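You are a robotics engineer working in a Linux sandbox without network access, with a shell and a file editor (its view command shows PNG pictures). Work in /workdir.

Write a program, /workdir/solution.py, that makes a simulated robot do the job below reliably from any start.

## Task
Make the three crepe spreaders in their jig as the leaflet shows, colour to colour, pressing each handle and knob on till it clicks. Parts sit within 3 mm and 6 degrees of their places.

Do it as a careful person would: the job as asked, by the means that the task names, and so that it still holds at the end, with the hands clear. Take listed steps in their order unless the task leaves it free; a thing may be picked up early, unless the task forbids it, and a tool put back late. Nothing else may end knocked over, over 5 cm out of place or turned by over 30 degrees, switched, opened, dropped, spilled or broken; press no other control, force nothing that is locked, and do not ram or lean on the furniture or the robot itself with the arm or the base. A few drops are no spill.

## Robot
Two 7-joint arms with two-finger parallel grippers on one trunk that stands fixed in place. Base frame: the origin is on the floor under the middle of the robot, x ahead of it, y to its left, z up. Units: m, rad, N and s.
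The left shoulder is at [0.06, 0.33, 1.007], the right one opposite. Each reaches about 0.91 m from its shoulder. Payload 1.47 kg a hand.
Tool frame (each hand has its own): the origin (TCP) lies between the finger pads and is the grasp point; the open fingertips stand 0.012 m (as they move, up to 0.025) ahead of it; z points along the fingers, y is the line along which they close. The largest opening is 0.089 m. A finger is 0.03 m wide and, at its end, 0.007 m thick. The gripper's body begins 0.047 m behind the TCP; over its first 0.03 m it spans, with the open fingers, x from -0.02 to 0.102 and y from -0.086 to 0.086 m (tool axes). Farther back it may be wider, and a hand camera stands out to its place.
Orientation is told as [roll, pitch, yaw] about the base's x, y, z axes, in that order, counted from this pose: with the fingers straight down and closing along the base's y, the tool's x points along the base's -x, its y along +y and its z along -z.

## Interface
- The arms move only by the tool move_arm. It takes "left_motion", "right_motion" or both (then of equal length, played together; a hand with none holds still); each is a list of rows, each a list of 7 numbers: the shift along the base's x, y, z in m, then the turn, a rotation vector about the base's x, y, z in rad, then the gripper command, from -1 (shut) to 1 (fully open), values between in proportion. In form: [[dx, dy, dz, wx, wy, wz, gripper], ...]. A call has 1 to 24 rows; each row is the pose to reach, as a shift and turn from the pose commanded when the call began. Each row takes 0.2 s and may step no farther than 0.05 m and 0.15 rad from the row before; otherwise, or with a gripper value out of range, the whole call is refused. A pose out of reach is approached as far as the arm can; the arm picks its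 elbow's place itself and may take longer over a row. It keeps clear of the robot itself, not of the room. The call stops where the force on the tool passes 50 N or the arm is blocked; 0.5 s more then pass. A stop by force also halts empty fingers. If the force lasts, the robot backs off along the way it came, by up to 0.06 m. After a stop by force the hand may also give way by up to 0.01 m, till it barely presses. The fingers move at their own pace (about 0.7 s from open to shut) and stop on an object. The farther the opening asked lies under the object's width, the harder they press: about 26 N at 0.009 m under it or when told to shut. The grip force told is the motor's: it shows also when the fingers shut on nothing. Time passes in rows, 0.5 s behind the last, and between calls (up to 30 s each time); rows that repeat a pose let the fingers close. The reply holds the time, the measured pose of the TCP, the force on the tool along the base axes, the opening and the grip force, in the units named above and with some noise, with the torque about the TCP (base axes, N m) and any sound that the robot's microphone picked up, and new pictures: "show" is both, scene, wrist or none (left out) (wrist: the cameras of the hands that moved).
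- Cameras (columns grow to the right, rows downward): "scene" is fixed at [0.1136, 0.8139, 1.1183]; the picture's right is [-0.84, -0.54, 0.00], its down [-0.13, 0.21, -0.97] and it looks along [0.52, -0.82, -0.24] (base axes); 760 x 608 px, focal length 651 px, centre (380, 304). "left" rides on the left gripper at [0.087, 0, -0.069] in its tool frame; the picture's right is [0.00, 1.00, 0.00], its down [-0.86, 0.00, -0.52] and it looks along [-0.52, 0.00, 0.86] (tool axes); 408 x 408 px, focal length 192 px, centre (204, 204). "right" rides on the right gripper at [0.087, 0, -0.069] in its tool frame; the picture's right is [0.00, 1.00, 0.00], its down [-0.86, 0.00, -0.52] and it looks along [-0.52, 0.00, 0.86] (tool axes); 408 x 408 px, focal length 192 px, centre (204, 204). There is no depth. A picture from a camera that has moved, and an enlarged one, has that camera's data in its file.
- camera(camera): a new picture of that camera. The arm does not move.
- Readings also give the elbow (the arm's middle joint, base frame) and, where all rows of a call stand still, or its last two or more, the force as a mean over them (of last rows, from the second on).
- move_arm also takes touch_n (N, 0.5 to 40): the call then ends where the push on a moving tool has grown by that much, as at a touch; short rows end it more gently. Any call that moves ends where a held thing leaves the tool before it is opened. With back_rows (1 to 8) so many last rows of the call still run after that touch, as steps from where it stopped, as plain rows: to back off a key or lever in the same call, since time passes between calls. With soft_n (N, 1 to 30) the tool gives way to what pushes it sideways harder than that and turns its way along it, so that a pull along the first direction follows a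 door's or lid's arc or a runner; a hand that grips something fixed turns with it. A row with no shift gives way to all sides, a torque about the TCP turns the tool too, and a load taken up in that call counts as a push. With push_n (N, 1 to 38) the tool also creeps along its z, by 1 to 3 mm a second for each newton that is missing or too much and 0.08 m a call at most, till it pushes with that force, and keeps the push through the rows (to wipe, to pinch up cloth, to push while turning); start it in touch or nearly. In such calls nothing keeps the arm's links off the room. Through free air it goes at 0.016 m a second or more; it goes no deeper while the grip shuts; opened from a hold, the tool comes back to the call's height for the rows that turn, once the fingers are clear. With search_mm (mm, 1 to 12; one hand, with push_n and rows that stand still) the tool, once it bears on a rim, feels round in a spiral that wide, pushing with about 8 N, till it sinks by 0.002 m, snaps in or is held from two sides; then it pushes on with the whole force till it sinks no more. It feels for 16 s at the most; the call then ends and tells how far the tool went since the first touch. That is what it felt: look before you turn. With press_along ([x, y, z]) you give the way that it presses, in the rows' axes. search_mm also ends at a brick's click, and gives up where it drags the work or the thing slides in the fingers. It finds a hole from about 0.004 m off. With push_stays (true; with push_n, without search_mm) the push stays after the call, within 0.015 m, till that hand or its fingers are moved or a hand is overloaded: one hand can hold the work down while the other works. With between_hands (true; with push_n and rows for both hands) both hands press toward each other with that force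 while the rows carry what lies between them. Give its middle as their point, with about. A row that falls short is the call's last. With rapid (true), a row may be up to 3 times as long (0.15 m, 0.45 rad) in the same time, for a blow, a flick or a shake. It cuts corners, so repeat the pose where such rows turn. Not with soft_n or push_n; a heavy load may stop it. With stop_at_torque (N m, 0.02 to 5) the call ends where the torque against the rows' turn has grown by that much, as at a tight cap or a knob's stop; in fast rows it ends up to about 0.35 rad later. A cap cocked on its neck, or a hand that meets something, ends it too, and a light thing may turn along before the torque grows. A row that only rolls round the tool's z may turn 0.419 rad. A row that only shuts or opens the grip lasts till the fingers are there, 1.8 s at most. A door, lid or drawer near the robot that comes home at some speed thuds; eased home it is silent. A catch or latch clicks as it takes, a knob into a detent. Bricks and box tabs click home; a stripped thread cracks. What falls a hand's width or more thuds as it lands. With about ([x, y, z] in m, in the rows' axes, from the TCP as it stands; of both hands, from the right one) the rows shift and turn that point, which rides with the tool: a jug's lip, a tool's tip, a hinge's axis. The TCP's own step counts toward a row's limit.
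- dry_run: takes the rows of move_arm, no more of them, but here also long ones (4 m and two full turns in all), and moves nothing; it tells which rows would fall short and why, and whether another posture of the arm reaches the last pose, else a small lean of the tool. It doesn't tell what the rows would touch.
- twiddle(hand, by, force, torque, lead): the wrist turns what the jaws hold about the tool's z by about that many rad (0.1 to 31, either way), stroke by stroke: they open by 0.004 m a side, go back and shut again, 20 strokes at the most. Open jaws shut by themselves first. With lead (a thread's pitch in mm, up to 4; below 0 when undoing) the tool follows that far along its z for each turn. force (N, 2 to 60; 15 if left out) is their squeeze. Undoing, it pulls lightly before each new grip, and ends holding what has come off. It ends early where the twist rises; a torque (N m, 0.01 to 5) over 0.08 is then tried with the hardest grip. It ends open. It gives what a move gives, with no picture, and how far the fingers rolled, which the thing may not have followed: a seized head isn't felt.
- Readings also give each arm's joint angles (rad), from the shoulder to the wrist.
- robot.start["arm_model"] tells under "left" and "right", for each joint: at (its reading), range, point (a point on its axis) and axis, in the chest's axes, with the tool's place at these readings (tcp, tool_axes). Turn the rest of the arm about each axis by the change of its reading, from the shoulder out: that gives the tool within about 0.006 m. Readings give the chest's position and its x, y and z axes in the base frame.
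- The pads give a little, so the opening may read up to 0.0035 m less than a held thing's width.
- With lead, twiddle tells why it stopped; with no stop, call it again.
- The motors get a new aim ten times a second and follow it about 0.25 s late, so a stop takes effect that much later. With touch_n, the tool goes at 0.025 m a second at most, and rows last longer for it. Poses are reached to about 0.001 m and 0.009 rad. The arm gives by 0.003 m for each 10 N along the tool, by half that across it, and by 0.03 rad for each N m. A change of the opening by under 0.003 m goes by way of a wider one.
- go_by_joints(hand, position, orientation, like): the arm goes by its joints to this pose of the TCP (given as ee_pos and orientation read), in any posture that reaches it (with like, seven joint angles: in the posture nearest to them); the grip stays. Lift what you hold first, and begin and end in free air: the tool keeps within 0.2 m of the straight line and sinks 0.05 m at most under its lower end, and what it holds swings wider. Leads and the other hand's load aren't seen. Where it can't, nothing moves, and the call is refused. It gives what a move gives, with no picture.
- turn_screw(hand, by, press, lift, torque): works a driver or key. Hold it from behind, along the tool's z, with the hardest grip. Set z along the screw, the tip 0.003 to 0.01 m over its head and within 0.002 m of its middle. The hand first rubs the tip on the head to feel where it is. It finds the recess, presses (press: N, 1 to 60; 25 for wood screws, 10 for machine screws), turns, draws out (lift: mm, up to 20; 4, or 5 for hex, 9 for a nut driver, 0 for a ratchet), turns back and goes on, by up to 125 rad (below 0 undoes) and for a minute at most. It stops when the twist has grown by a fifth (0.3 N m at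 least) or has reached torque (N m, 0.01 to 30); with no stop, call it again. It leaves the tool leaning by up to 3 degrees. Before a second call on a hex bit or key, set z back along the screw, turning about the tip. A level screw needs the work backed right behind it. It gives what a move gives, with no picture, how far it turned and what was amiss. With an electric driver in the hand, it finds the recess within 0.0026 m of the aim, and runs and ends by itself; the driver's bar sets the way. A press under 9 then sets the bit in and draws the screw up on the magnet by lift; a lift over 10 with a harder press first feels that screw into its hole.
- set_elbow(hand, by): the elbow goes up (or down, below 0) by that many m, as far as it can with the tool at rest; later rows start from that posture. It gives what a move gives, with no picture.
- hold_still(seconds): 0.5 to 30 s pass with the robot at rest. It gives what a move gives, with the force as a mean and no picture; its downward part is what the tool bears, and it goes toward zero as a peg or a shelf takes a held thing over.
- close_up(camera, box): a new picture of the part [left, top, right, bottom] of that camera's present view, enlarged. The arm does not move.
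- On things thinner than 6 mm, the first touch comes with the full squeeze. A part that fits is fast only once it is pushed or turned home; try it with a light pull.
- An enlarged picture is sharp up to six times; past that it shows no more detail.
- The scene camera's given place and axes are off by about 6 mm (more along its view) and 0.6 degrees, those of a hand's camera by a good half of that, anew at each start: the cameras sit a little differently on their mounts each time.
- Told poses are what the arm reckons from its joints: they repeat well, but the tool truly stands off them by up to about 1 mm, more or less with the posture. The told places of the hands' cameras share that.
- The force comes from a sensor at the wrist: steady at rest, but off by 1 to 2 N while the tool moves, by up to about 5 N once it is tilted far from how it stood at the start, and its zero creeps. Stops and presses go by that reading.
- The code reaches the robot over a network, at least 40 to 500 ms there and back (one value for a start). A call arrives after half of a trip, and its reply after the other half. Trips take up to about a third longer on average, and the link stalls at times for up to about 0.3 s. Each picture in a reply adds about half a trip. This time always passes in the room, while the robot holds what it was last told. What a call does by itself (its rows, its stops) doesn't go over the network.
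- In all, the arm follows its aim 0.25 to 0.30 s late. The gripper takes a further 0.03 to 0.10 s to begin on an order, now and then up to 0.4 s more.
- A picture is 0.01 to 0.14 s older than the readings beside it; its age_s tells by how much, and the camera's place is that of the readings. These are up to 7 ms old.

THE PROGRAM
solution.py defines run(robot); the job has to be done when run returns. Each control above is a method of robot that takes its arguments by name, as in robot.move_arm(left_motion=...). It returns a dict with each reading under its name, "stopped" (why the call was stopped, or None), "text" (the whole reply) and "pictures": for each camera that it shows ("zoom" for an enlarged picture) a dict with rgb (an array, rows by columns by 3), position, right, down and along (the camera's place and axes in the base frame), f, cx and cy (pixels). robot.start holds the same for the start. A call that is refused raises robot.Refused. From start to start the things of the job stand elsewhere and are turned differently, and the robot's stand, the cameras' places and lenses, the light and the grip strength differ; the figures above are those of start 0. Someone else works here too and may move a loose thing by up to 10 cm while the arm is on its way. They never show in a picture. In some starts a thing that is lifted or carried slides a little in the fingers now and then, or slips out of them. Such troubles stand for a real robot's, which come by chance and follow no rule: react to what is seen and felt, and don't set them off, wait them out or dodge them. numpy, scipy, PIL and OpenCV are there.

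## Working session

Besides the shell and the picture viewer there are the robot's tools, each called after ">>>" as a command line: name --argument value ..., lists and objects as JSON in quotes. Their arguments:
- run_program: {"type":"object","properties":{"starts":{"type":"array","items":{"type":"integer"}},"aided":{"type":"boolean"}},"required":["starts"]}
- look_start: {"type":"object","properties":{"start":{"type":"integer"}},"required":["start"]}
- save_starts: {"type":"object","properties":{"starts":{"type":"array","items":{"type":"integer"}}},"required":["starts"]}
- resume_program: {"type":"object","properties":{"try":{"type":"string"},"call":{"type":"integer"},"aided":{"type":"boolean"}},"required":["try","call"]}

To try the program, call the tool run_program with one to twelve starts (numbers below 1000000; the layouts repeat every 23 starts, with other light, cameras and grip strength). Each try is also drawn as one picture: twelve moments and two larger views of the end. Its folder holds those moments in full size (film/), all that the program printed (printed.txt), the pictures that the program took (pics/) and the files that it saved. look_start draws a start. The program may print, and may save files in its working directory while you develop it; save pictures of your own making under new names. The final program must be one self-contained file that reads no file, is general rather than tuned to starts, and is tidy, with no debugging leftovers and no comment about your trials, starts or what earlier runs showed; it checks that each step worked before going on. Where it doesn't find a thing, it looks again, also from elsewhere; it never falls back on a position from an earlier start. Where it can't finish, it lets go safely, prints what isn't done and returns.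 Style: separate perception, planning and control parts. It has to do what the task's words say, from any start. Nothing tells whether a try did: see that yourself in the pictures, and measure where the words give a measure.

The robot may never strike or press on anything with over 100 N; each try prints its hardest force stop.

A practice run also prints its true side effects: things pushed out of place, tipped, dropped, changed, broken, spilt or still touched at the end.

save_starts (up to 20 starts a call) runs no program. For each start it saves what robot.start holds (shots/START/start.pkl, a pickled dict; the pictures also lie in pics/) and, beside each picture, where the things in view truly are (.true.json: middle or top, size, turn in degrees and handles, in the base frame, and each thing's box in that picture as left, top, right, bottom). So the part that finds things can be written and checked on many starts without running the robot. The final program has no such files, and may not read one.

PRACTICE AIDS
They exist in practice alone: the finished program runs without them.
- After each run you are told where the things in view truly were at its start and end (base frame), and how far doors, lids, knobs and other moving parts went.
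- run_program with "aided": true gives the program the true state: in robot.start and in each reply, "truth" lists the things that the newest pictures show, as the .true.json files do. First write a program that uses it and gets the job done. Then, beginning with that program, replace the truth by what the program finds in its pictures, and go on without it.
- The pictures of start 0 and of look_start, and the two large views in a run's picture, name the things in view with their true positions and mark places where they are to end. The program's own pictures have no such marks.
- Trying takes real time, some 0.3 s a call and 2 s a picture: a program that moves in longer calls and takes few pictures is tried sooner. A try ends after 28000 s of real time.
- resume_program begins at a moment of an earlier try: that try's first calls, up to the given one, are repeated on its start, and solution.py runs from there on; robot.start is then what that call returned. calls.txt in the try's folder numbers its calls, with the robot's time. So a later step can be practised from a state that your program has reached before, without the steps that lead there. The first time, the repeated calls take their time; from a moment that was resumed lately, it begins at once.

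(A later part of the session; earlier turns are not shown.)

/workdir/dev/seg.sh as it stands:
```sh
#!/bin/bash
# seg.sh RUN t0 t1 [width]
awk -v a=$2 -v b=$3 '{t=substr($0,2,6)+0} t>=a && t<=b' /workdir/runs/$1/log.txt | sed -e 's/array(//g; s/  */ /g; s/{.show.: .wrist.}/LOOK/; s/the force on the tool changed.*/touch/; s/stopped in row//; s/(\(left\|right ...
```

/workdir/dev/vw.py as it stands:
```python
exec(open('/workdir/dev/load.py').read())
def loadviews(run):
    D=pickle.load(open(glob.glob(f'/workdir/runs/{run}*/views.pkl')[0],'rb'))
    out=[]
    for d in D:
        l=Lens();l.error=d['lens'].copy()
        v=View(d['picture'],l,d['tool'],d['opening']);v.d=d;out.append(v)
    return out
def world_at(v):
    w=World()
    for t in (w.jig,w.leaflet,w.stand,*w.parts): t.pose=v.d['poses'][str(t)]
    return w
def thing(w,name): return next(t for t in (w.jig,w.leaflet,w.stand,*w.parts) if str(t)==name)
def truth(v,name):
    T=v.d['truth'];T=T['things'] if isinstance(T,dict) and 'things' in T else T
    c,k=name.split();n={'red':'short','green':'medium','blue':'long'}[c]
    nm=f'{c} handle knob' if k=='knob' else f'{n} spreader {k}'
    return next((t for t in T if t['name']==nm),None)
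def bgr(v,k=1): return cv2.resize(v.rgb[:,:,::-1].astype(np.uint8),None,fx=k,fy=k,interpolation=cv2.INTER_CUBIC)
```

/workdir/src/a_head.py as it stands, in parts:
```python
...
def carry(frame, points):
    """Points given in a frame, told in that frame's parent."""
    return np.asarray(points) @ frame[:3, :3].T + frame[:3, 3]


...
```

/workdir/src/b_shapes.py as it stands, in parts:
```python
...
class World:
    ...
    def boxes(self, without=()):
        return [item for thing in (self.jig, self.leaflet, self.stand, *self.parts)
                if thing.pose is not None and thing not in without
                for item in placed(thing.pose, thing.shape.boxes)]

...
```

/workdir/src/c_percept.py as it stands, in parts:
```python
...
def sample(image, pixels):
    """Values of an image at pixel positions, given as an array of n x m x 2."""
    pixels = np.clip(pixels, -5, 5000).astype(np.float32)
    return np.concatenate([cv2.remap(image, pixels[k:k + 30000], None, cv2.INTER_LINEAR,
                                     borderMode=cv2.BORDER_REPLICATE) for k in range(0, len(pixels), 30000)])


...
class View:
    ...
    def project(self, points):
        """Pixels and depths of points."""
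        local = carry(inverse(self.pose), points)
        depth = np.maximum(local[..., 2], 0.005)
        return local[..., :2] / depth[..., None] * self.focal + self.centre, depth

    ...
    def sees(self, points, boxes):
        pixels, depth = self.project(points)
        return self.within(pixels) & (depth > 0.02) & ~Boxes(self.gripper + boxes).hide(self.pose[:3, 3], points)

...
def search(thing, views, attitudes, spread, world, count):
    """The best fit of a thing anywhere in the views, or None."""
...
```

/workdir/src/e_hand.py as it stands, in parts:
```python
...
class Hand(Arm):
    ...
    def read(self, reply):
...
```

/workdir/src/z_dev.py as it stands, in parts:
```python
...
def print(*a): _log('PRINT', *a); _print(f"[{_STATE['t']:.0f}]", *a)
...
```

View /tmp/sh.png

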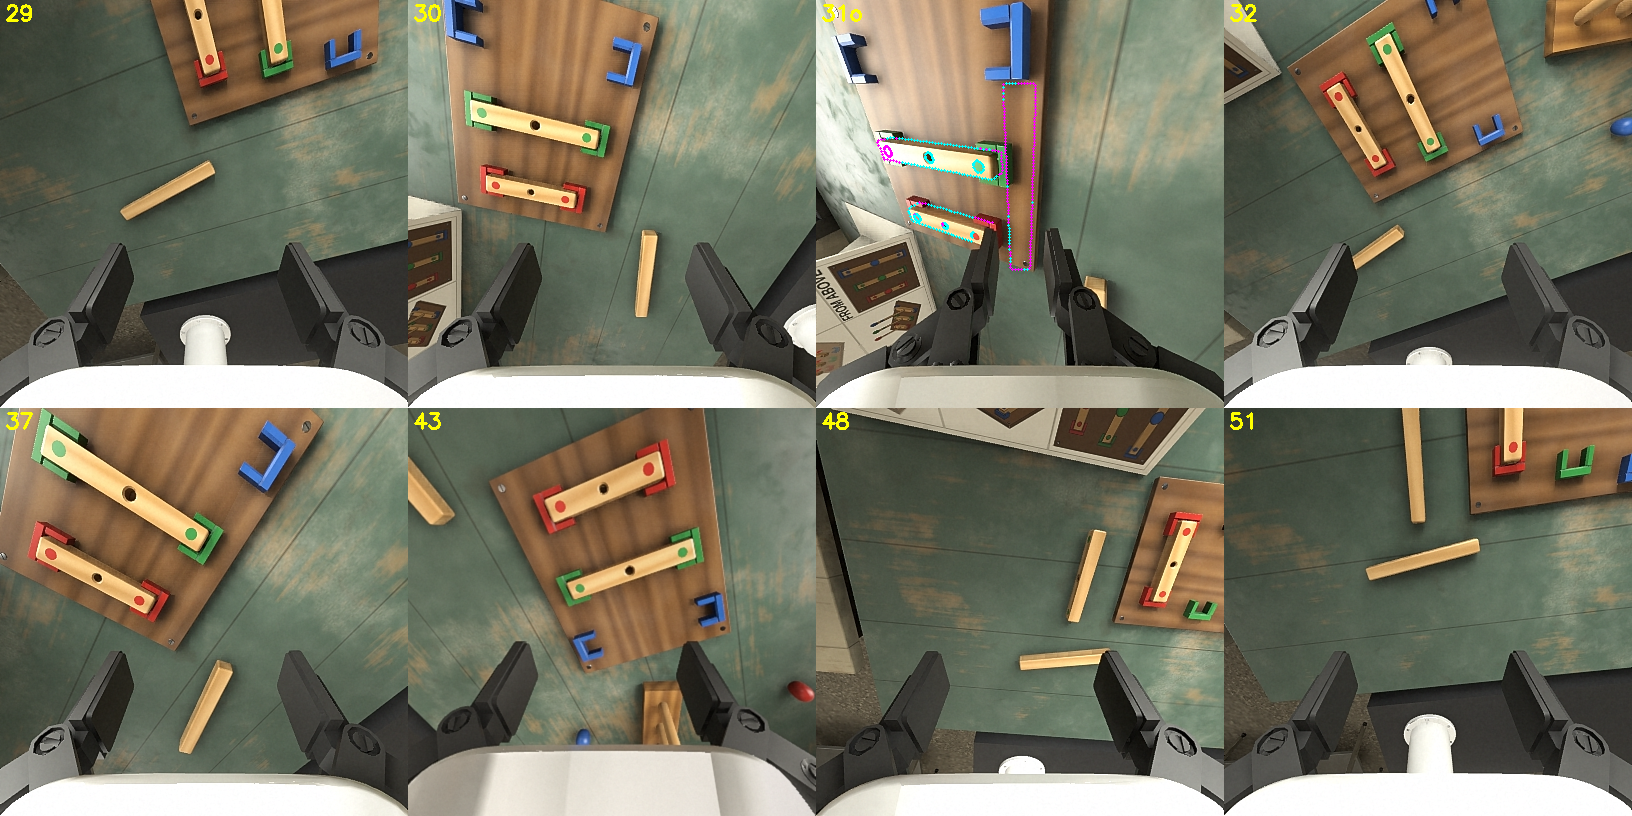

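```bash
cd /workdir && export OMP_NUM_THREADS=1 OPENBLAS_NUM_THREADS=1 && cat > dev/wood.py <<'E'
exec(open('/workdir/dev/vw.py').read())
import os
def feat(v,pts,boxes):
    ok=v.sees(pts,boxes)
    if ok.sum()<5: return None
    c=np.log(sample(v.soft,v.project(pts[ok])[0][None])[0]+8)
    return np.median(np.column_stack([c[:,0]-c[:,1],c[:,1]-c[:,2],c[:,1]]),0)
for run in sorted(os.listdir('/workdir/runs')):
    if not run.startswith(('013','014','015')): continue
    V=loadviews(run);B=[];D=[];T=[];Hh=[]
    w=world_at(V[17])
    for v in V[1:17]:
        if v.d['side']!='left' and 0: continue
        for b in w.bars.values():
            if b.pose is None: continue
            f=feat(v,carry(b.pose,[(x,0,0) for x in np.r_[np.linspace(-.035,-.012,4),np.linspace(.012,.035,4)]]),w.boxes([b]))
            if f is not None: B.append(f)
        for b in w.handles.values():
            if b.pose is None: continue
            f=feat(v,carry(b.pose,[(0,0,x) for x in np.linspace(.01,.08,8)]),w.boxes([b]))
            if f is not None: Hh.append(f)
        f=feat(v,carry(w.jig.pose,[(x,y,.0125) for x in np.linspace(-.1,.1,9) for y in (-.12,-.043,.043,.12)]),w.boxes([w.jig]))
        if f is not None: D.append(f)
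        f=feat(v,carry(w.jig.pose,[(x,y,.0005) for x in np.linspace(-.3,-.14,4) for y in (-.12,-.043,.043,.12)]),w.boxes([w.jig]))
        if f is not None: T.append(f)
    p=lambda A:' '.join('%.2f..%.2f'%tuple(np.percentile(np.array(A)[:,k],[5,95])) for k in range(3))
    print(run[-2:],'bar',p(B),'| hand',p(Hh),'| board',p(D),'| table',np.median(T,0).round(2))
E
python3 dev/wood.py
```

```text
40 bar 0.20..0.30 0.21..0.43 4.48..5.06 | hand 0.18..0.31 0.32..0.47 4.44..5.15 | board 0.25..0.31 0.27..0.36 4.64..4.81 | table [-0.14  0.1   4.76]
41 bar 0.19..0.28 0.25..0.38 4.25..5.17 | hand 0.18..0.28 0.24..0.41 4.49..5.10 | board 0.28..0.29 0.28..0.30 4.24..4.60 | table [-0.08  0.14  4.69]
42 bar 0.19..0.25 0.31..0.42 4.78..5.31 | hand 0.05..0.25 0.23..0.41 4.67..5.52 | board 0.25..0.30 0.30..0.36 4.58..5.07 | table [-0.12  0.14  5.08]
43 bar 0.20..0.31 0.17..0.36 4.24..5.13 | hand 0.18..0.31 0.30..0.44 4.35..5.10 | board 0.24..0.31 0.18..0.31 4.41..4.71 | table [-0.1   0.06  4.71]
44 bar 0.18..0.30 0.27..0.39 4.26..5.02 | hand 0.14..0.27 0.24..0.46 4.52..5.29 | board 0.26..0.31 0.30..0.33 4.47..4.77 | table [-0.11  0.11  4.79]
45 bar -0.03..0.29 0.13..0.35 4.14..5.23 | hand 0.02..0.28 0.12..0.46 4.35..5.55 | board 0.24..0.28 0.25..0.27 4.21..4.72 | table [-0.11  0.09  4.67]
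46 bar 0.21..0.29 0.28..0.41 4.48..5.00 | hand 0.10..0.33 0.27..0.49 4.34..5.44 | board 0.29..0.32 0.28..0.33 4.36..4.86 | table [-0.09  0.1   4.79]
47 bar 0.09..0.27 0.13..0.37 4.66..5.25 | hand 0.08..0.25 0.20..0.39 4.61..5.06 | board 0.12..0.28 0.14..0.32 4.65..4.88 | table [-0.24 -0.01  4.86]
48 bar 0.16..0.23 0.15..0.37 4.67..5.31 | hand 0.18..0.29 0.30..0.44 4.42..5.23 | board 0.17..0.23 0.16..0.24 4.79..5.04 | table [-0.14  0.08  4.8 ]
49 bar 0.22..0.32 0.20..0.42 4.63..5.18 | hand 0.24..0.35 0.34..0.47 4.43..5.00 | board 0.23..0.33 0.19..0.32 4.64..4.82 | table [-0.05  0.12  4.7 ]
50 bar 0.16..0.23 0.24..0.34 5.01..5.30 | hand 0.18..0.30 0.26..0.41 4.51..4.80 | board 0.19..0.26 0.16..0.24 4.79..5.03 | table [-0.13  0.07  4.83]
51 bar 0.21..0.32 0.28..0.42 4.71..5.05 | hand 0.05..0.37 0.09..0.52 4.56..5.46 | board 0.29..0.35 0.28..0.36 4.70..5.07 | table [-0.06  0.13  4.96]
52 bar -0.06..0.29 0.11..0.37 4.39..5.09 | hand 0.21..0.31 0.34..0.47 4.20..5.03 | board 0.27..0.29 0.26..0.29 4.42..4.72 | table [-0.1   0.09  4.8 ]
53 bar 0.17..0.20 0.21..0.30 5.04..5.35 | hand -0.02..0.26 -0.00..0.32 4.27..4.83 | board 0.19..0.24 0.10..0.20 4.68..5.05 | table [-0.16  0.01  4.83]
54 bar 0.19..0.24 0.20..0.32 4.83..5.06 | hand 0.03..0.31 0.06..0.44 4.46..5.11 | board 0.27..0.28 0.22..0.28 4.47..4.73 | table [-0.09  0.07  4.74]
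55 bar 0.23..0.29 0.33..0.46 4.59..5.33 | hand 0.28..0.38 0.38..0.55 4.17..4.97 | board 0.25..0.32 0.24..0.34 4.58..4.89 | table [-0.06  0.15  4.71]
56 bar 0.17..0.26 0.37..0.45 4.77..5.39 | hand 0.23..0.35 0.41..0.58 4.27..5.06 | board 0.27..0.32 0.27..0.39 4.52..4.87 | table [-0.11  0.17  4.71]
57 bar 0.17..0.27 0.27..0.40 4.62..5.23 | hand 0.25..0.32 0.36..0.50 4.28..4.88 | board 0.26..0.32 0.24..0.34 4.60..4.89 | table [-0.13  0.08  4.76]
58 bar 0.08..0.22 0.21..0.39 5.01..5.43 | hand 0.10..0.31 0.28..0.51 4.27..5.39 | board 0.14..0.25 0.17..0.27 4.75..5.11 | table [-0.13  0.09  4.91]
59 bar -0.02..0.24 0.09..0.35 4.56..5.22 | hand 0.19..0.29 0.28..0.47 4.42..5.10 | board 0.16..0.24 0.12..0.23 4.72..5.06 | table [-0.13  0.07  4.83]
60 bar -0.07..0.33 0.12..0.40 4.41..5.08 | hand 0.24..0.31 0.34..0.48 4.32..4.93 | board 0.26..0.33 0.28..0.32 4.54..4.70 | table [-0.1   0.11  4.79]
61 bar 0.18..0.26 0.29..0.38 4.71..5.33 | hand 0.21..0.34 0.34..0.50 4.54..4.94 | board 0.21..0.30 0.21..0.32 4.65..4.88 | table [-0.12  0.1   4.95]
62 bar 0.15..0.25 0.24..0.39 4.55..5.35 | hand 0.23..0.24 0.38..0.43 4.40..4.69 | board 0.20..0.26 0.19..0.31 4.61..5.01 | table [-0.16  0.09  4.95]
63 bar 0.20..0.28 0.35..0.41 4.81..5.16 | hand 0.23..0.31 0.34..0.47 4.39..4.87 | board 0.21..0.33 0.19..0.34 4.56..4.82 | table [-0.15  0.1   4.79]
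64 bar -0.08..0.28 0.09..0.34 4.05..5.07 | hand 0.15..0.33 0.23..0.48 4.21..5.22 | board 0.26..0.28 0.26..0.27 4.29..4.74 | table [-0.13  0.06  4.78]
65 bar 0.17..0.29 0.19..0.40 4.63..5.22 | hand -0.01..0.35 0.06..0.46 4.46..5.53 | board 0.27..0.31 0.28..0.31 4.43..4.86 | table [-0.1   0.09  4.9 ]
66 bar 0.19..0.26 0.31..0.41 4.95..5.30 | hand 0.25..0.37 0.40..0.52 4.48..5.13 | board 0.23..0.32 0.23..0.35 4.73..4.93 | table [-0.07  0.14  4.89]
67 bar 0.20..0.32 0.22..0.45 4.55..5.25 | hand 0.25..0.29 0.39..0.49 4.58..4.80 | board 0.21..0.32 0.22..0.39 4.51..4.93 | table [-0.11  0.14  4.85]
```

```bash
cd /workdir && cat > dev/fstat.py <<'E'
import re,sys,glob,numpy as np
rows={}
for f in sorted(sum((glob.glob(f'/workdir/runs/{p}*/log.txt') for p in sys.argv[2:]),[])):
    for l in open(f):
        m=re.search(r'(%s) (\w+) (\w+) v\[(\d+)\] p=.*sup=([\d.]+) pnt=([\d.]+) n=(\d+) e=([\d.]+) TRUE.*tilt=(\S+) err=\[(.*)\]'%sys.argv[1],l)
        if m:
            e=np.linalg.norm([float(x) for x in m.group(10).split()])
            rows.setdefault((m.group(1),m.group(3),e<25),[]).append((f.split('/')[3][:3]+'_'+f.split('/')[3][9:]+':'+m.group(4),float(m.group(5)),float(m.group(6)),int(m.group(7)),float(m.group(8))))
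for k,v in sorted(rows.items()):
    print(k,len(v));print('   ',' '.join(f'{a}:{b:.2f}/{c:.2f}/{d}/{e:.2f}' for a,b,c,d,e in sorted(v,key=lambda r:r[4]*(-1 if k[2] else 1))[:14]))
E
python3 dev/fstat.py 'find_anyhow|find_bare_bar|find_again' 013 014 015; grep -h "PRINT" runs/01[345]*/log.txt | sed 's/.*PRINT//; s/ \(red\|green\|blue\)//' | sort | uniq -c | sort -rn | head -30; grep -l "slipped out" runs/01[345]*/log.txt | wc -l
```

```text
('find_again', 'bar', np.False_) 2
    015_56:31:0.72/0.57/103/0.41 015_56:46:0.74/0.59/106/0.72
('find_again', 'bar', np.True_) 107
    014_51:23:1.00/0.99/193/0.47 013_42:25:0.88/0.65/173/0.45 013_42:30:0.89/0.75/196/0.42 013_42:17:0.99/0.99/174/0.38 013_42:22:0.99/0.99/196/0.38 014_49:18:0.99/0.99/190/0.38 015_63:22:1.00/0.99/175/0.37 014_53:80:0.91/0.76/79/0.36 015_57:22:1.00/0.99/190/0.35 014_51:18:1.00/0.99/166/0.34 015_63:37:1.00/0.99/195/0.34 015_66:25:0.97/0.99/191/0.33 015_63:42:0.94/0.93/204/0.32 014_45:25:1.00/0.99/209/0.31
('find_again', 'handle', np.True_) 76
    014_51:43:0.79/0.82/124/0.60 015_63:57:0.83/0.85/125/0.51 015_60:30:0.81/0.88/90/0.49 014_51:33:0.79/0.90/87/0.47 014_48:33:0.71/0.87/88/0.45 014_49:39:0.92/0.91/141/0.44 015_66:45:0.82/0.93/121/0.43 015_57:37:0.81/0.88/100/0.41 015_62:28:0.79/0.88/85/0.41 014_49:29:0.90/0.88/98/0.40 013_42:47:0.88/0.93/134/0.39 014_52:35:0.84/0.90/105/0.39 015_60:40:0.90/0.88/141/0.38 015_66:35:0.92/0.90/103/0.38
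('find_again', 'knob', np.True_) 105
    014_51:63:0.78/0.77/32/0.57 015_63:70:0.84/0.83/26/0.46 013_43:55:0.94/0.93/32/0.43 014_49:60:0.93/0.92/27/0.43 015_66:50:1.00/0.99/30/0.43 014_49:52:1.00/0.99/29/0.42 014_51:56:1.00/0.99/30/0.42 014_51:151:0.97/0.97/36/0.42 014_48:51:1.00/0.99/29/0.40 014_51:70:1.00/0.99/36/0.39 015_63:62:0.94/0.93/30/0.39 014_48:43:1.00/0.99/29/0.38 014_51:108:0.92/0.91/33/0.38 014_44:54:1.00/0.99/30/0.37
('find_anyhow', 'bar', np.False_) 21
    014_47:33:0.90/0.75/79/0.21 014_47:45:0.89/0.74/78/0.21 014_47:34:0.82/0.67/103/0.24 014_47:41:0.88/0.73/78/0.24 014_47:65:0.86/0.71/79/0.25 014_47:70:0.82/0.67/99/0.25 014_47:37:0.83/0.68/75/0.27 014_47:42:0.79/0.64/100/0.28 014_47:62:0.79/0.64/102/0.28 014_47:57:0.84/0.69/77/0.29 014_47:69:0.84/0.69/76/0.29 014_47:58:0.75/0.60/90/0.31 014_47:46:0.74/0.59/101/0.34 014_53:25:0.71/0.56/46/0.40
('find_anyhow', 'bar', np.True_) 51
    014_53:58:0.63/0.85/19/0.55 014_55:44:0.72/0.78/94/0.52 014_55:38:0.70/0.72/91/0.50 014_55:48:0.68/0.74/89/0.50 014_55:22:0.68/0.76/89/0.49 014_55:24:0.71/0.78/93/0.49 014_55:40:0.76/0.74/99/0.49 014_55:46:0.77/0.76/100/0.49 014_55:52:0.72/0.74/94/0.49 014_55:36:0.74/0.72/97/0.48 014_55:54:0.74/0.74/96/0.47 014_55:20:0.75/0.74/97/0.46 014_55:50:0.73/0.72/96/0.46 015_64:22:0.96/0.99/137/0.42
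('find_anyhow', 'handle', np.True_) 2
    013_43:31:0.88/0.84/83/0.31 013_43:32:0.99/0.99/136/0.11
('find_anyhow', 'knob', np.False_) 17
    013_41:53:1.00/0.99/20/0.20 013_41:55:1.00/0.99/27/0.21 014_46:84:1.00/0.99/22/0.22 014_46:61:1.00/0.99/26/0.24 014_46:86:0.96/0.95/25/0.33 014_51:92:0.89/0.87/16/0.34 014_51:68:0.97/0.96/28/0.35 014_46:117:0.89/0.88/17/0.36 014_46:126:0.90/0.89/28/0.39 014_46:66:0.94/0.93/17/0.41 014_51:113:0.93/0.92/25/0.43 014_51:168:0.89/0.87/16/0.45 014_46:119:0.75/0.74/21/0.47 014_46:71:0.90/0.89/18/0.48
('find_anyhow', 'knob', np.True_) 43
    014_51:131:0.72/0.71/18/0.61 014_51:147:0.78/0.76/14/0.60 014_51:77:0.74/0.73/20/0.55 014_51:163:0.89/0.88/24/0.54 014_51:104:0.83/0.82/15/0.52 014_51:84:0.83/0.82/15/0.51 014_46:124:0.83/0.82/15/0.50 014_51:138:0.94/0.93/17/0.49 014_51:122:0.84/0.83/21/0.48 014_51:154:0.78/0.76/14/0.48 014_48:68:0.78/0.77/21/0.47 014_51:66:1.00/0.98/18/0.47 014_51:120:0.94/0.93/17/0.47 014_51:129:0.78/0.76/14/0.47
('find_bare_bar', 'bar', np.False_) 32
    015_63:28:0.93/0.78/88/0.14 015_56:37:0.96/0.81/107/0.16 015_63:30:0.94/0.79/78/0.16 015_56:55:0.92/0.77/56/0.17 015_56:60:0.90/0.75/45/0.18 015_56:41:0.91/0.76/52/0.20 015_56:36:0.91/0.76/41/0.21 015_56:45:0.87/0.72/58/0.21 015_63:32:0.97/0.82/57/0.22 015_56:30:0.92/0.77/66/0.24 015_56:42:0.86/0.71/72/0.25 014_47:66:0.82/0.67/97/0.26 015_63:29:0.90/0.75/86/0.27 015_56:56:0.85/0.70/90/0.28
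('find_bare_bar', 'bar', np.True_) 9
    014_47:26:0.97/0.82/122/0.21 015_56:79:0.95/0.80/107/0.18 014_53:79:0.93/0.78/65/0.17 014_47:25:1.00/0.85/64/0.15 015_56:48:1.00/0.85/57/0.14 015_56:78:1.00/0.85/80/0.13 015_56:75:1.00/0.85/122/0.11 015_56:49:1.00/0.85/116/0.08 015_56:74:1.00/0.85/63/0.07
     22  All three spreaders are made.
     18  knob: it isn't seen in the fingers
     16  bar: no grasp was found
      9  bar: it isn't seen where it was
      8  bar: it slipped out
      5  knob: it slipped out
      4  bar: the fingers missed it
      3  knob: the fingers met something
      3  knob: it can't be fitted as it is held
      2  bar: it wasn't found
      2  Not done: handle
      2  Not done: bar, red handle, green handle, blue handle, red knob, green knob, blue knob
      1  knob: the way down was blocked
      1  knob: the fingers missed it
      1  handle: it isn't seen in the fingers
      1  bar: the fingers met something
      1  bar: it isn't seen in the fingers
      1  Not done: handle, blue handle, green knob
      1  Not done: bar, blue bar, red handle, green handle, blue handle, red knob, green knob, blue knob
7
```

```bash
cd /workdir && f(){ grep -v "^\[ *[0-9.]*\]    #" runs/$1/log.txt | awk -v a=$2 -v b=$3 '{t=substr($0,2,6)+0} t>=a && t<=b' | sed -e 's/array(//g; s/  */ /g' | cut -c1-230 | grep -v "FREE_HANDS\|FIT_PART"; }; f 015_start63 205 400; echo; dev/seg.sh 015_start64 190 225; echo; dev/seg.sh 015_start64 436 460
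```

```text
[ 205.5] find_anyhow green bar v[20] None TRUE c=[0.566, 0.517, 0.75] tilt=0 (1.5s)
[ 205.5] find_bare_bar green bar v[20] p=[0.5446 0.1408 0.7723] z=[-0.016 0.457 -0.889] yaw=86.1 sup=0.87 pnt=0.72 n=40 e=0.34 TRUE c=[0.566, 0.517, 0.75] tilt=0 err=[ -21.3 -380.8 31.1] (3.1s)
[ 216.6] find_anyhow green bar v[21] None TRUE c=[0.566, 0.517, 0.75] tilt=0 (1.6s)
[ 216.6] find_bare_bar green bar v[21] p=[0.5492 0.1741 0.7635] z=[ 0.225 0.388 -0.894] yaw=84.2 sup=0.89 pnt=0.74 n=81 e=0.33 TRUE c=[0.566, 0.517, 0.75] tilt=0 err=[ -19.1 -346.8 22.4] (1.1s)
[ 216.6] fit_sightings green bar ([0.5456, 0.1731, 0.7655]), [ 0.333, 0.377, -0.864])) TRUE c=[0.566, 0.517, 0.75] tilt=0
[ 216.6] PICK red bar ('left', [1.33, 0.5 ]), [-0.0029, 0. , 0.0112]), 0.042, [ 0.26, 0.57, -0.6 , 1.22, -0.15, 1.21, 1.14])) (0.4s)
[ 228.7] find_again red bar v[22] p=[0.6991 0.5204 0.76 ] z=[ 0.001 -0.001 1. ] yaw=76.1 sup=1.00 pnt=0.99 n=175 e=0.37 TRUE c=[0.699, 0.52, 0.75] tilt=0 err=[0.1 0.4 0. ] (0.1s)
[ 236.0] find_held red bar v[23] p=[0.6997 0.5202 0.7991] z=[0.004 0.005 1. ] yaw=76.0 sup=0.97 pnt=0.99 n=187 e=0.25 TRUE c=[0.7, 0.52, 0.79] tilt=0 err=[-0.3 0.1 -0.9] (0.8s)
[ 236.0] INSERT
[ 236.0] BRING
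[ 243.0] find_held red bar v[24] p=[0.6395 0.2115 0.8147] z=[ 0.003 -0.002 1. ] yaw=0.0 sup=0.95 pnt=0.99 n=158 e=0.24 TRUE c=[0.64, 0.211, 0.806] tilt=1 err=[-0.5 0.6 -1.3] (0.9s)
[ 243.0] find_base jig v[24] p=[0.6397 0.1261 0.7396] z=[ 0.001 -0.003 1. ] yaw=0.1 sup=0.97 pnt=0.96 n=142 e=0.27 (0.1s)
[ 246.6] find_held red bar v[25] p=[0.6397 0.2114 0.7906] z=[ 0.001 -0.002 1. ] yaw=0.1 sup=0.95 pnt=0.99 n=158 e=0.25 TRUE c=[0.64, 0.211, 0.782] tilt=1 err=[-0.3 0.4 -1.4] (0.5s)
[ 246.6] LOWER
[ 253.1] LOWER -> True
[ 253.1] RELEASE
[ 257.2] is_seated red bar v[26] True (0.0s)
[ 257.2] PICK green bar None (0.1s)
[ 257.2] REARRANGE green bar
[ 257.2] PICK green bar None (4.5s)
[ 257.2] PICK green bar None (4.4s)
[ 257.2] PICK green bar ('left', [-1.81, -0.27]), [ 0.002 , 0. , -0.0356]), 0.03, [ 0.41, -0.12, 0.09, 1.98, -0.35, 1.11, -1.15])) (1.5s)
[ 276.0] find_again green bar v[27] None TRUE c=[0.566, 0.517, 0.75] tilt=0 (0.0s)
[ 276.0] PRINT green bar: it isn't seen where it was
[ 276.0] FIND green bar
[ 284.3] find_anyhow green bar v[28] None TRUE c=[0.566, 0.517, 0.75] tilt=0 (0.9s)
[ 284.3] find_bare_bar green bar v[28] p=[0.6498 0.3291 0.7654] z=[-0.121 0.113 -0.986] yaw=24.9 sup=0.93 pnt=0.78 n=88 e=0.14 TRUE c=[0.566, 0.517, 0.75] tilt=0 err=[ 85. -189.1 25.3] (1.5s)
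[ 293.9] find_anyhow green bar v[29] None TRUE c=[0.566, 0.517, 0.75] tilt=0 (2.3s)
[ 293.9] find_bare_bar green bar v[29] p=[0.6119 0.2546 0.7654] z=[ 0.034 -0.012 -0.999] yaw=0.6 sup=0.90 pnt=0.75 n=86 e=0.27 TRUE c=[0.566, 0.517, 0.75] tilt=0 err=[ 45.6 -262.3 25.4] (2.1s)
[ 293.9] fit_sightings green bar None TRUE c=[0.566, 0.517, 0.75] tilt=0
[ 305.7] find_anyhow green bar v[30] None TRUE c=[0.566, 0.517, 0.75] tilt=0 (0.8s)
[ 305.7] find_bare_bar green bar v[30] p=[0.656 0.3418 0.7756] z=[-0.393 0.914 0.104] yaw=23.3 sup=0.94 pnt=0.79 n=78 e=0.16 TRUE c=[0.566, 0.517, 0.75] tilt=0 err=[ 94. -184.3 24.6] (1.2s)
[ 305.7] fit_sightings green bar None TRUE c=[0.566, 0.517, 0.75] tilt=0
[ 318.4] find_anyhow green bar v[31] None TRUE c=[0.566, 0.517, 0.75] tilt=0 (0.8s)
[ 318.4] find_bare_bar green bar v[31] p=[0.6524 0.252 0.7813] z=[-0.011 -0.977 0.211] yaw=-1.1 sup=0.86 pnt=0.71 n=83 e=0.33 TRUE c=[0.566, 0.517, 0.75] tilt=0 err=[ 86.5 -255.2 29.2] (1.7s)
[ 318.4] fit_sightings green bar None TRUE c=[0.566, 0.517, 0.75] tilt=0
[ 330.7] find_anyhow green bar v[32] None TRUE c=[0.566, 0.517, 0.75] tilt=0 (0.7s)
[ 330.7] find_bare_bar green bar v[32] p=[0.6457 0.324 0.7722] z=[-0.066 0.191 -0.979] yaw=22.8 sup=0.97 pnt=0.82 n=57 e=0.22 TRUE c=[0.566, 0.517, 0.75] tilt=0 err=[ 80.3 -194.9 32. ] (0.9s)
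[ 340.2] find_anyhow green bar v[33] None TRUE c=[0.566, 0.517, 0.75] tilt=0 (0.9s)
[ 340.2] find_bare_bar green bar v[33] p=[0.6576 0.3564 0.7749] z=[ 0.206 -0.252 -0.946] yaw=25.4 sup=0.88 pnt=0.73 n=99 e=0.30 TRUE c=[0.566, 0.517, 0.75] tilt=0 err=[ 89.5 -158.1 34.4] (0.9s)
[ 340.2] fit_sightings green bar ([0.6575, 0.3596, 0.7827]), [ 0.078, -0.216, -0.973])) TRUE c=[0.566, 0.517, 0.75] tilt=0
[ 340.2] PICK green bar None (0.1s)
[ 340.2] REARRANGE green bar
[ 340.2] PICK green bar None (6.0s)
[ 340.2] PICK green bar ('left', [0.38, 0.3 ]), [-0.002 , 0.0236, -0.02 ]), 0.03, [ 0.65, 0.59, -0.35, 1.22, -0.65, 1.83, 0.58])) (13.4s)
[ 365.6] find_again green bar v[34] None TRUE c=[0.566, 0.517, 0.75] tilt=0 (0.1s)
[ 365.6] PRINT green bar: it isn't seen where it was
[ 365.6] FIND green bar
[ 374.1] find_anyhow green bar v[35] p=[0.5644 0.5187 0.7569] z=[-0.053 0.016 0.998] yaw=66.1 sup=0.86 pnt=0.79 n=118 e=0.38 TRUE c=[0.566, 0.517, 0.75] tilt=0 err=[-1.1 1.5 -3.1] (1.0s)
[ 384.1] find_anyhow green bar v[36] p=[0.565 0.517 0.7592] z=[-0.031 -0.001 1. ] yaw=-113.9 sup=0.99 pnt=0.99 n=180 e=0.26 TRUE c=[0.566, 0.517, 0.75] tilt=0 err=[-0.6 0. -0.8] (0.8s)
[ 384.1] fit_sightings green bar ([0.5654, 0.5172, 0.7491]), [-0.033, 0.01 , 0.999])) TRUE c=[0.566, 0.517, 0.75] tilt=0
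[ 384.1] PICK green bar ('left', [1.15, 0.2 ]), [-0.0009, 0. , 0.0102]), 0.042, [ 0.04, 0.07, -0.36, 1.75, -0.11, 1.17, 0.88])) (0.3s)
[ 393.3] find_again green bar v[37] p=[0.5659 0.517 0.7592] z=[-0.033 0.01 0.999] yaw=66.2 sup=1.00 pnt=0.99 n=195 e=0.34 TRUE c=[0.566, 0.517, 0.75] tilt=0 err=[ 0.2 -0.1 -0.8] (0.0s)

[ 190.1] #86 l 10 [ 0. 0. 219.7] p=[0.6357, 0.1189, 1.0608] w=0.0416 F=[0.3, -0.1, 0.2] q=[ 1.03 0.14 -0.65 1.83 -0.19 0.73 0.54] 
[ 193.2] #87 l J p=[0.6276, 0.3324, 1.0601] w=0.0416 F=[0.2, -0.2, 0.4] q=[-0.17 0.33 0.21 1.36 -0.07 1.46 -1.34] 
[ 196.2] #88 l 12 [ -0.4 -0.6 -227.8] p=[0.6269, 0.3314, 0.8323] w=0.0416 F=[0.0, -0.1, 0.4] q=[-0.16 0.48 0.18 1.8 -0.11 0.87 -1.31] 
[ 197.0] #89 l 1 [0. 0. 0.] LOOK p=[0.6268, 0.3314, 0.8323] w=0.0416 F=[-0.1, 0.0, 0.3] 
[ 197.0] find_again green bar v[20] p=[0.627 0.3327 0.7595] z=[-0. 0. 1.] yaw=101.1 sup=1.00 pnt=0.99 n=192 e=0.25 TRUE c=[0.626, 0.333, 0.75] tilt=0 err=[ 1. -0.3 -0.5] (0.1s)
[ 200.5] #90 l 14 [ 0.2 1.3 -65.3] {'touch_n': 6} p=[0.6273, 0.3326, 0.7671] w=0.0416 F=[0.0, -0.1, 0.7] q=[-0.15 0.6 0.16 1.83 -0.14 0.72 -1.29] 
[ 201.9] #91 l 2 [0. 0. 0.] p=[0.6268, 0.3332, 0.7667] w=0.022 F=[-0.1, 0.0, 0.5] 
[ 203.3] #92 l 4 [ 0. 0. 40.] p=[0.6269, 0.3325, 0.8068] w=0.022 F=[-0.1, 0.0, -0.2] 
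[ 204.2] #93 l 1 [0. 0. 0.] LOOK p=[0.6272, 0.3326, 0.8068] w=0.022 F=[-0.3, 0.0, 0.0] 
[ 204.2] find_held green bar v[21] None TRUE c=[0.627, 0.332, 0.79] tilt=0 (2.3s)
[ 204.2] PRINT green bar: it isn't seen in the fingers
[ 204.2] FREE_HANDS
[ 204.2] SET_DOWN
[ 206.8] #95 l 3 [23.9 3.2 2.4] p=[0.6507, 0.3358, 0.809] w=0.022 F=[0.2, 0.0, -0.4] 
[ 208.6] #96 l 6 [ 0.4 -0. -29.8] {'touch_n': 6} p=[0.6513, 0.3352, 0.7795] w=0.022 F=[-0.2, -0.3, -0.1] 
[ 211.1] #97 l 8 [ 0. 0. -15.3] {'touch_n': 4} p=[0.6524, 0.3358, 0.7666] w=0.022 F=[-0.4, -0.3, 0.5] STOP  8 : touch
[ 211.1] RELEASE
[ 212.3] #98 l 2 [0. 0. 0.] p=[0.6516, 0.3357, 0.7665] w=0.0416 F=[-0.3, -0.3, 0.6] 
[ 214.1] #99 l 6 [ 0. 0. 65.] p=[0.6514, 0.3356, 0.8317] w=0.0416 F=[0.1, -0.3, 0.0] 
[ 214.1] FIT_PART green bar
[ 214.1] FIND green bar
[ 217.5] #101 l 11 [ 0. 0. 228.3] p=[0.6513, 0.3363, 1.0598] w=0.0416 F=[-0.4, -0.1, 0.5] q=[-0.19 0.44 0.25 1.21 -0.1 1.51 -1.53] 
[ 220.2] #102 l J p=[0.5962, 0.3351, 1.0603] w=0.0416 F=[0.2, 0.1, 0.5] q=[ 0.01 -0.1 -0.02 2.03 -0. 0.81 0. ] 
[ 221.9] #103 l 6 [ -0.1 -0.3 -82.7] p=[0.5961, 0.3347, 0.977] w=0.0883 F=[0.0, 0.4, 0.9] 
[ 222.8] #104 l 1 [0. 0. 0.] LOOK p=[0.5961, 0.3346, 0.9773] w=0.0883 F=[0.0, 0.2, 0.6] 
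[ 222.8] find_anyhow green bar v[22] p=[0.6524 0.3349 0.7596] z=[-0.007 -0.028 1. ] yaw=89.8 sup=0.96 pnt=0.99 n=137 e=0.42 TRUE c=[0.652, 0.335, 0.75] tilt=0 err=[ 0.5 0.2 -0.4] (1.0s)

[ 436.3] #203 r 2 [0. 0. 0.] p=[0.6353, -0.0599, 0.8581] w=0.0368 F=[-0.3, 0.8, 1.3] 
[ 438.1] #204 r 6 [-62.8 0.1 16.8] p=[0.5726, -0.0602, 0.8748] w=0.0368 F=[-0.1, 0.9, 1.3] 
[ 438.1] FIT_PART red knob
[ 438.1] PICK red knob ('right', [0.26, 0.85]), [-0.0045, -0.0012, 0.0292]), 0.046, [-0.3 , 0.12, 0.34, 1.74, -2.82, -0.48, 2.68])) (2.1s)
[ 442.0] #206 r 9 [ 0. 0. 185.2] p=[0.5727, -0.0593, 1.0593] w=0.0368 F=[-0.2, 0.8, 1.0] 
[ 447.2] #207 r J p=[0.6225, -0.2557, 1.0604] w=0.0368 F=[-0.3, 0.9, 1.1] q=[-0.2 0.12 0.22 1.73 -2.78 -0.5 2.64] 
[ 451.8] #208 r 22 [ -0.4 -0.3 -226.4] p=[0.5297, -0.2579, 0.8925] w=0.0461 F=[-0.3, 0.7, 1.1] q=[ 1.53 -0.51 -1.55 2.48 -2.39 0.2 1.84] STOP  15 : the arm was blocked (forearm on something outside); 
[ 451.8] PRINT red knob: the way down was blocked
[ 451.8] FREE_HANDS
[ 451.8] FIT_PART red knob
[ 451.8] PICK red knob ('left', [-1.05, 0.85]), [-0.0023, 0.004 , 0.0292]), 0.046, [ 0.46, 0.75, 0.49, 1.18, -0.13, 0.46, -0.27])) (2.5s)
[ 455.5] #210 r 8 [ 0. 0. 167.5] p=[0.5295, -0.2578, 1.0601] w=0.0461 F=[-0.3, 1.3, 0.9] 
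[ 459.1] #211 r J p=[0.4703, -0.4006, 1.08] w=0.0461 F=[-0.1, 0.5, 0.2] q=[-0.13 -0.52 -0.02 2.34 -0.04 0.92 0.06] 
```

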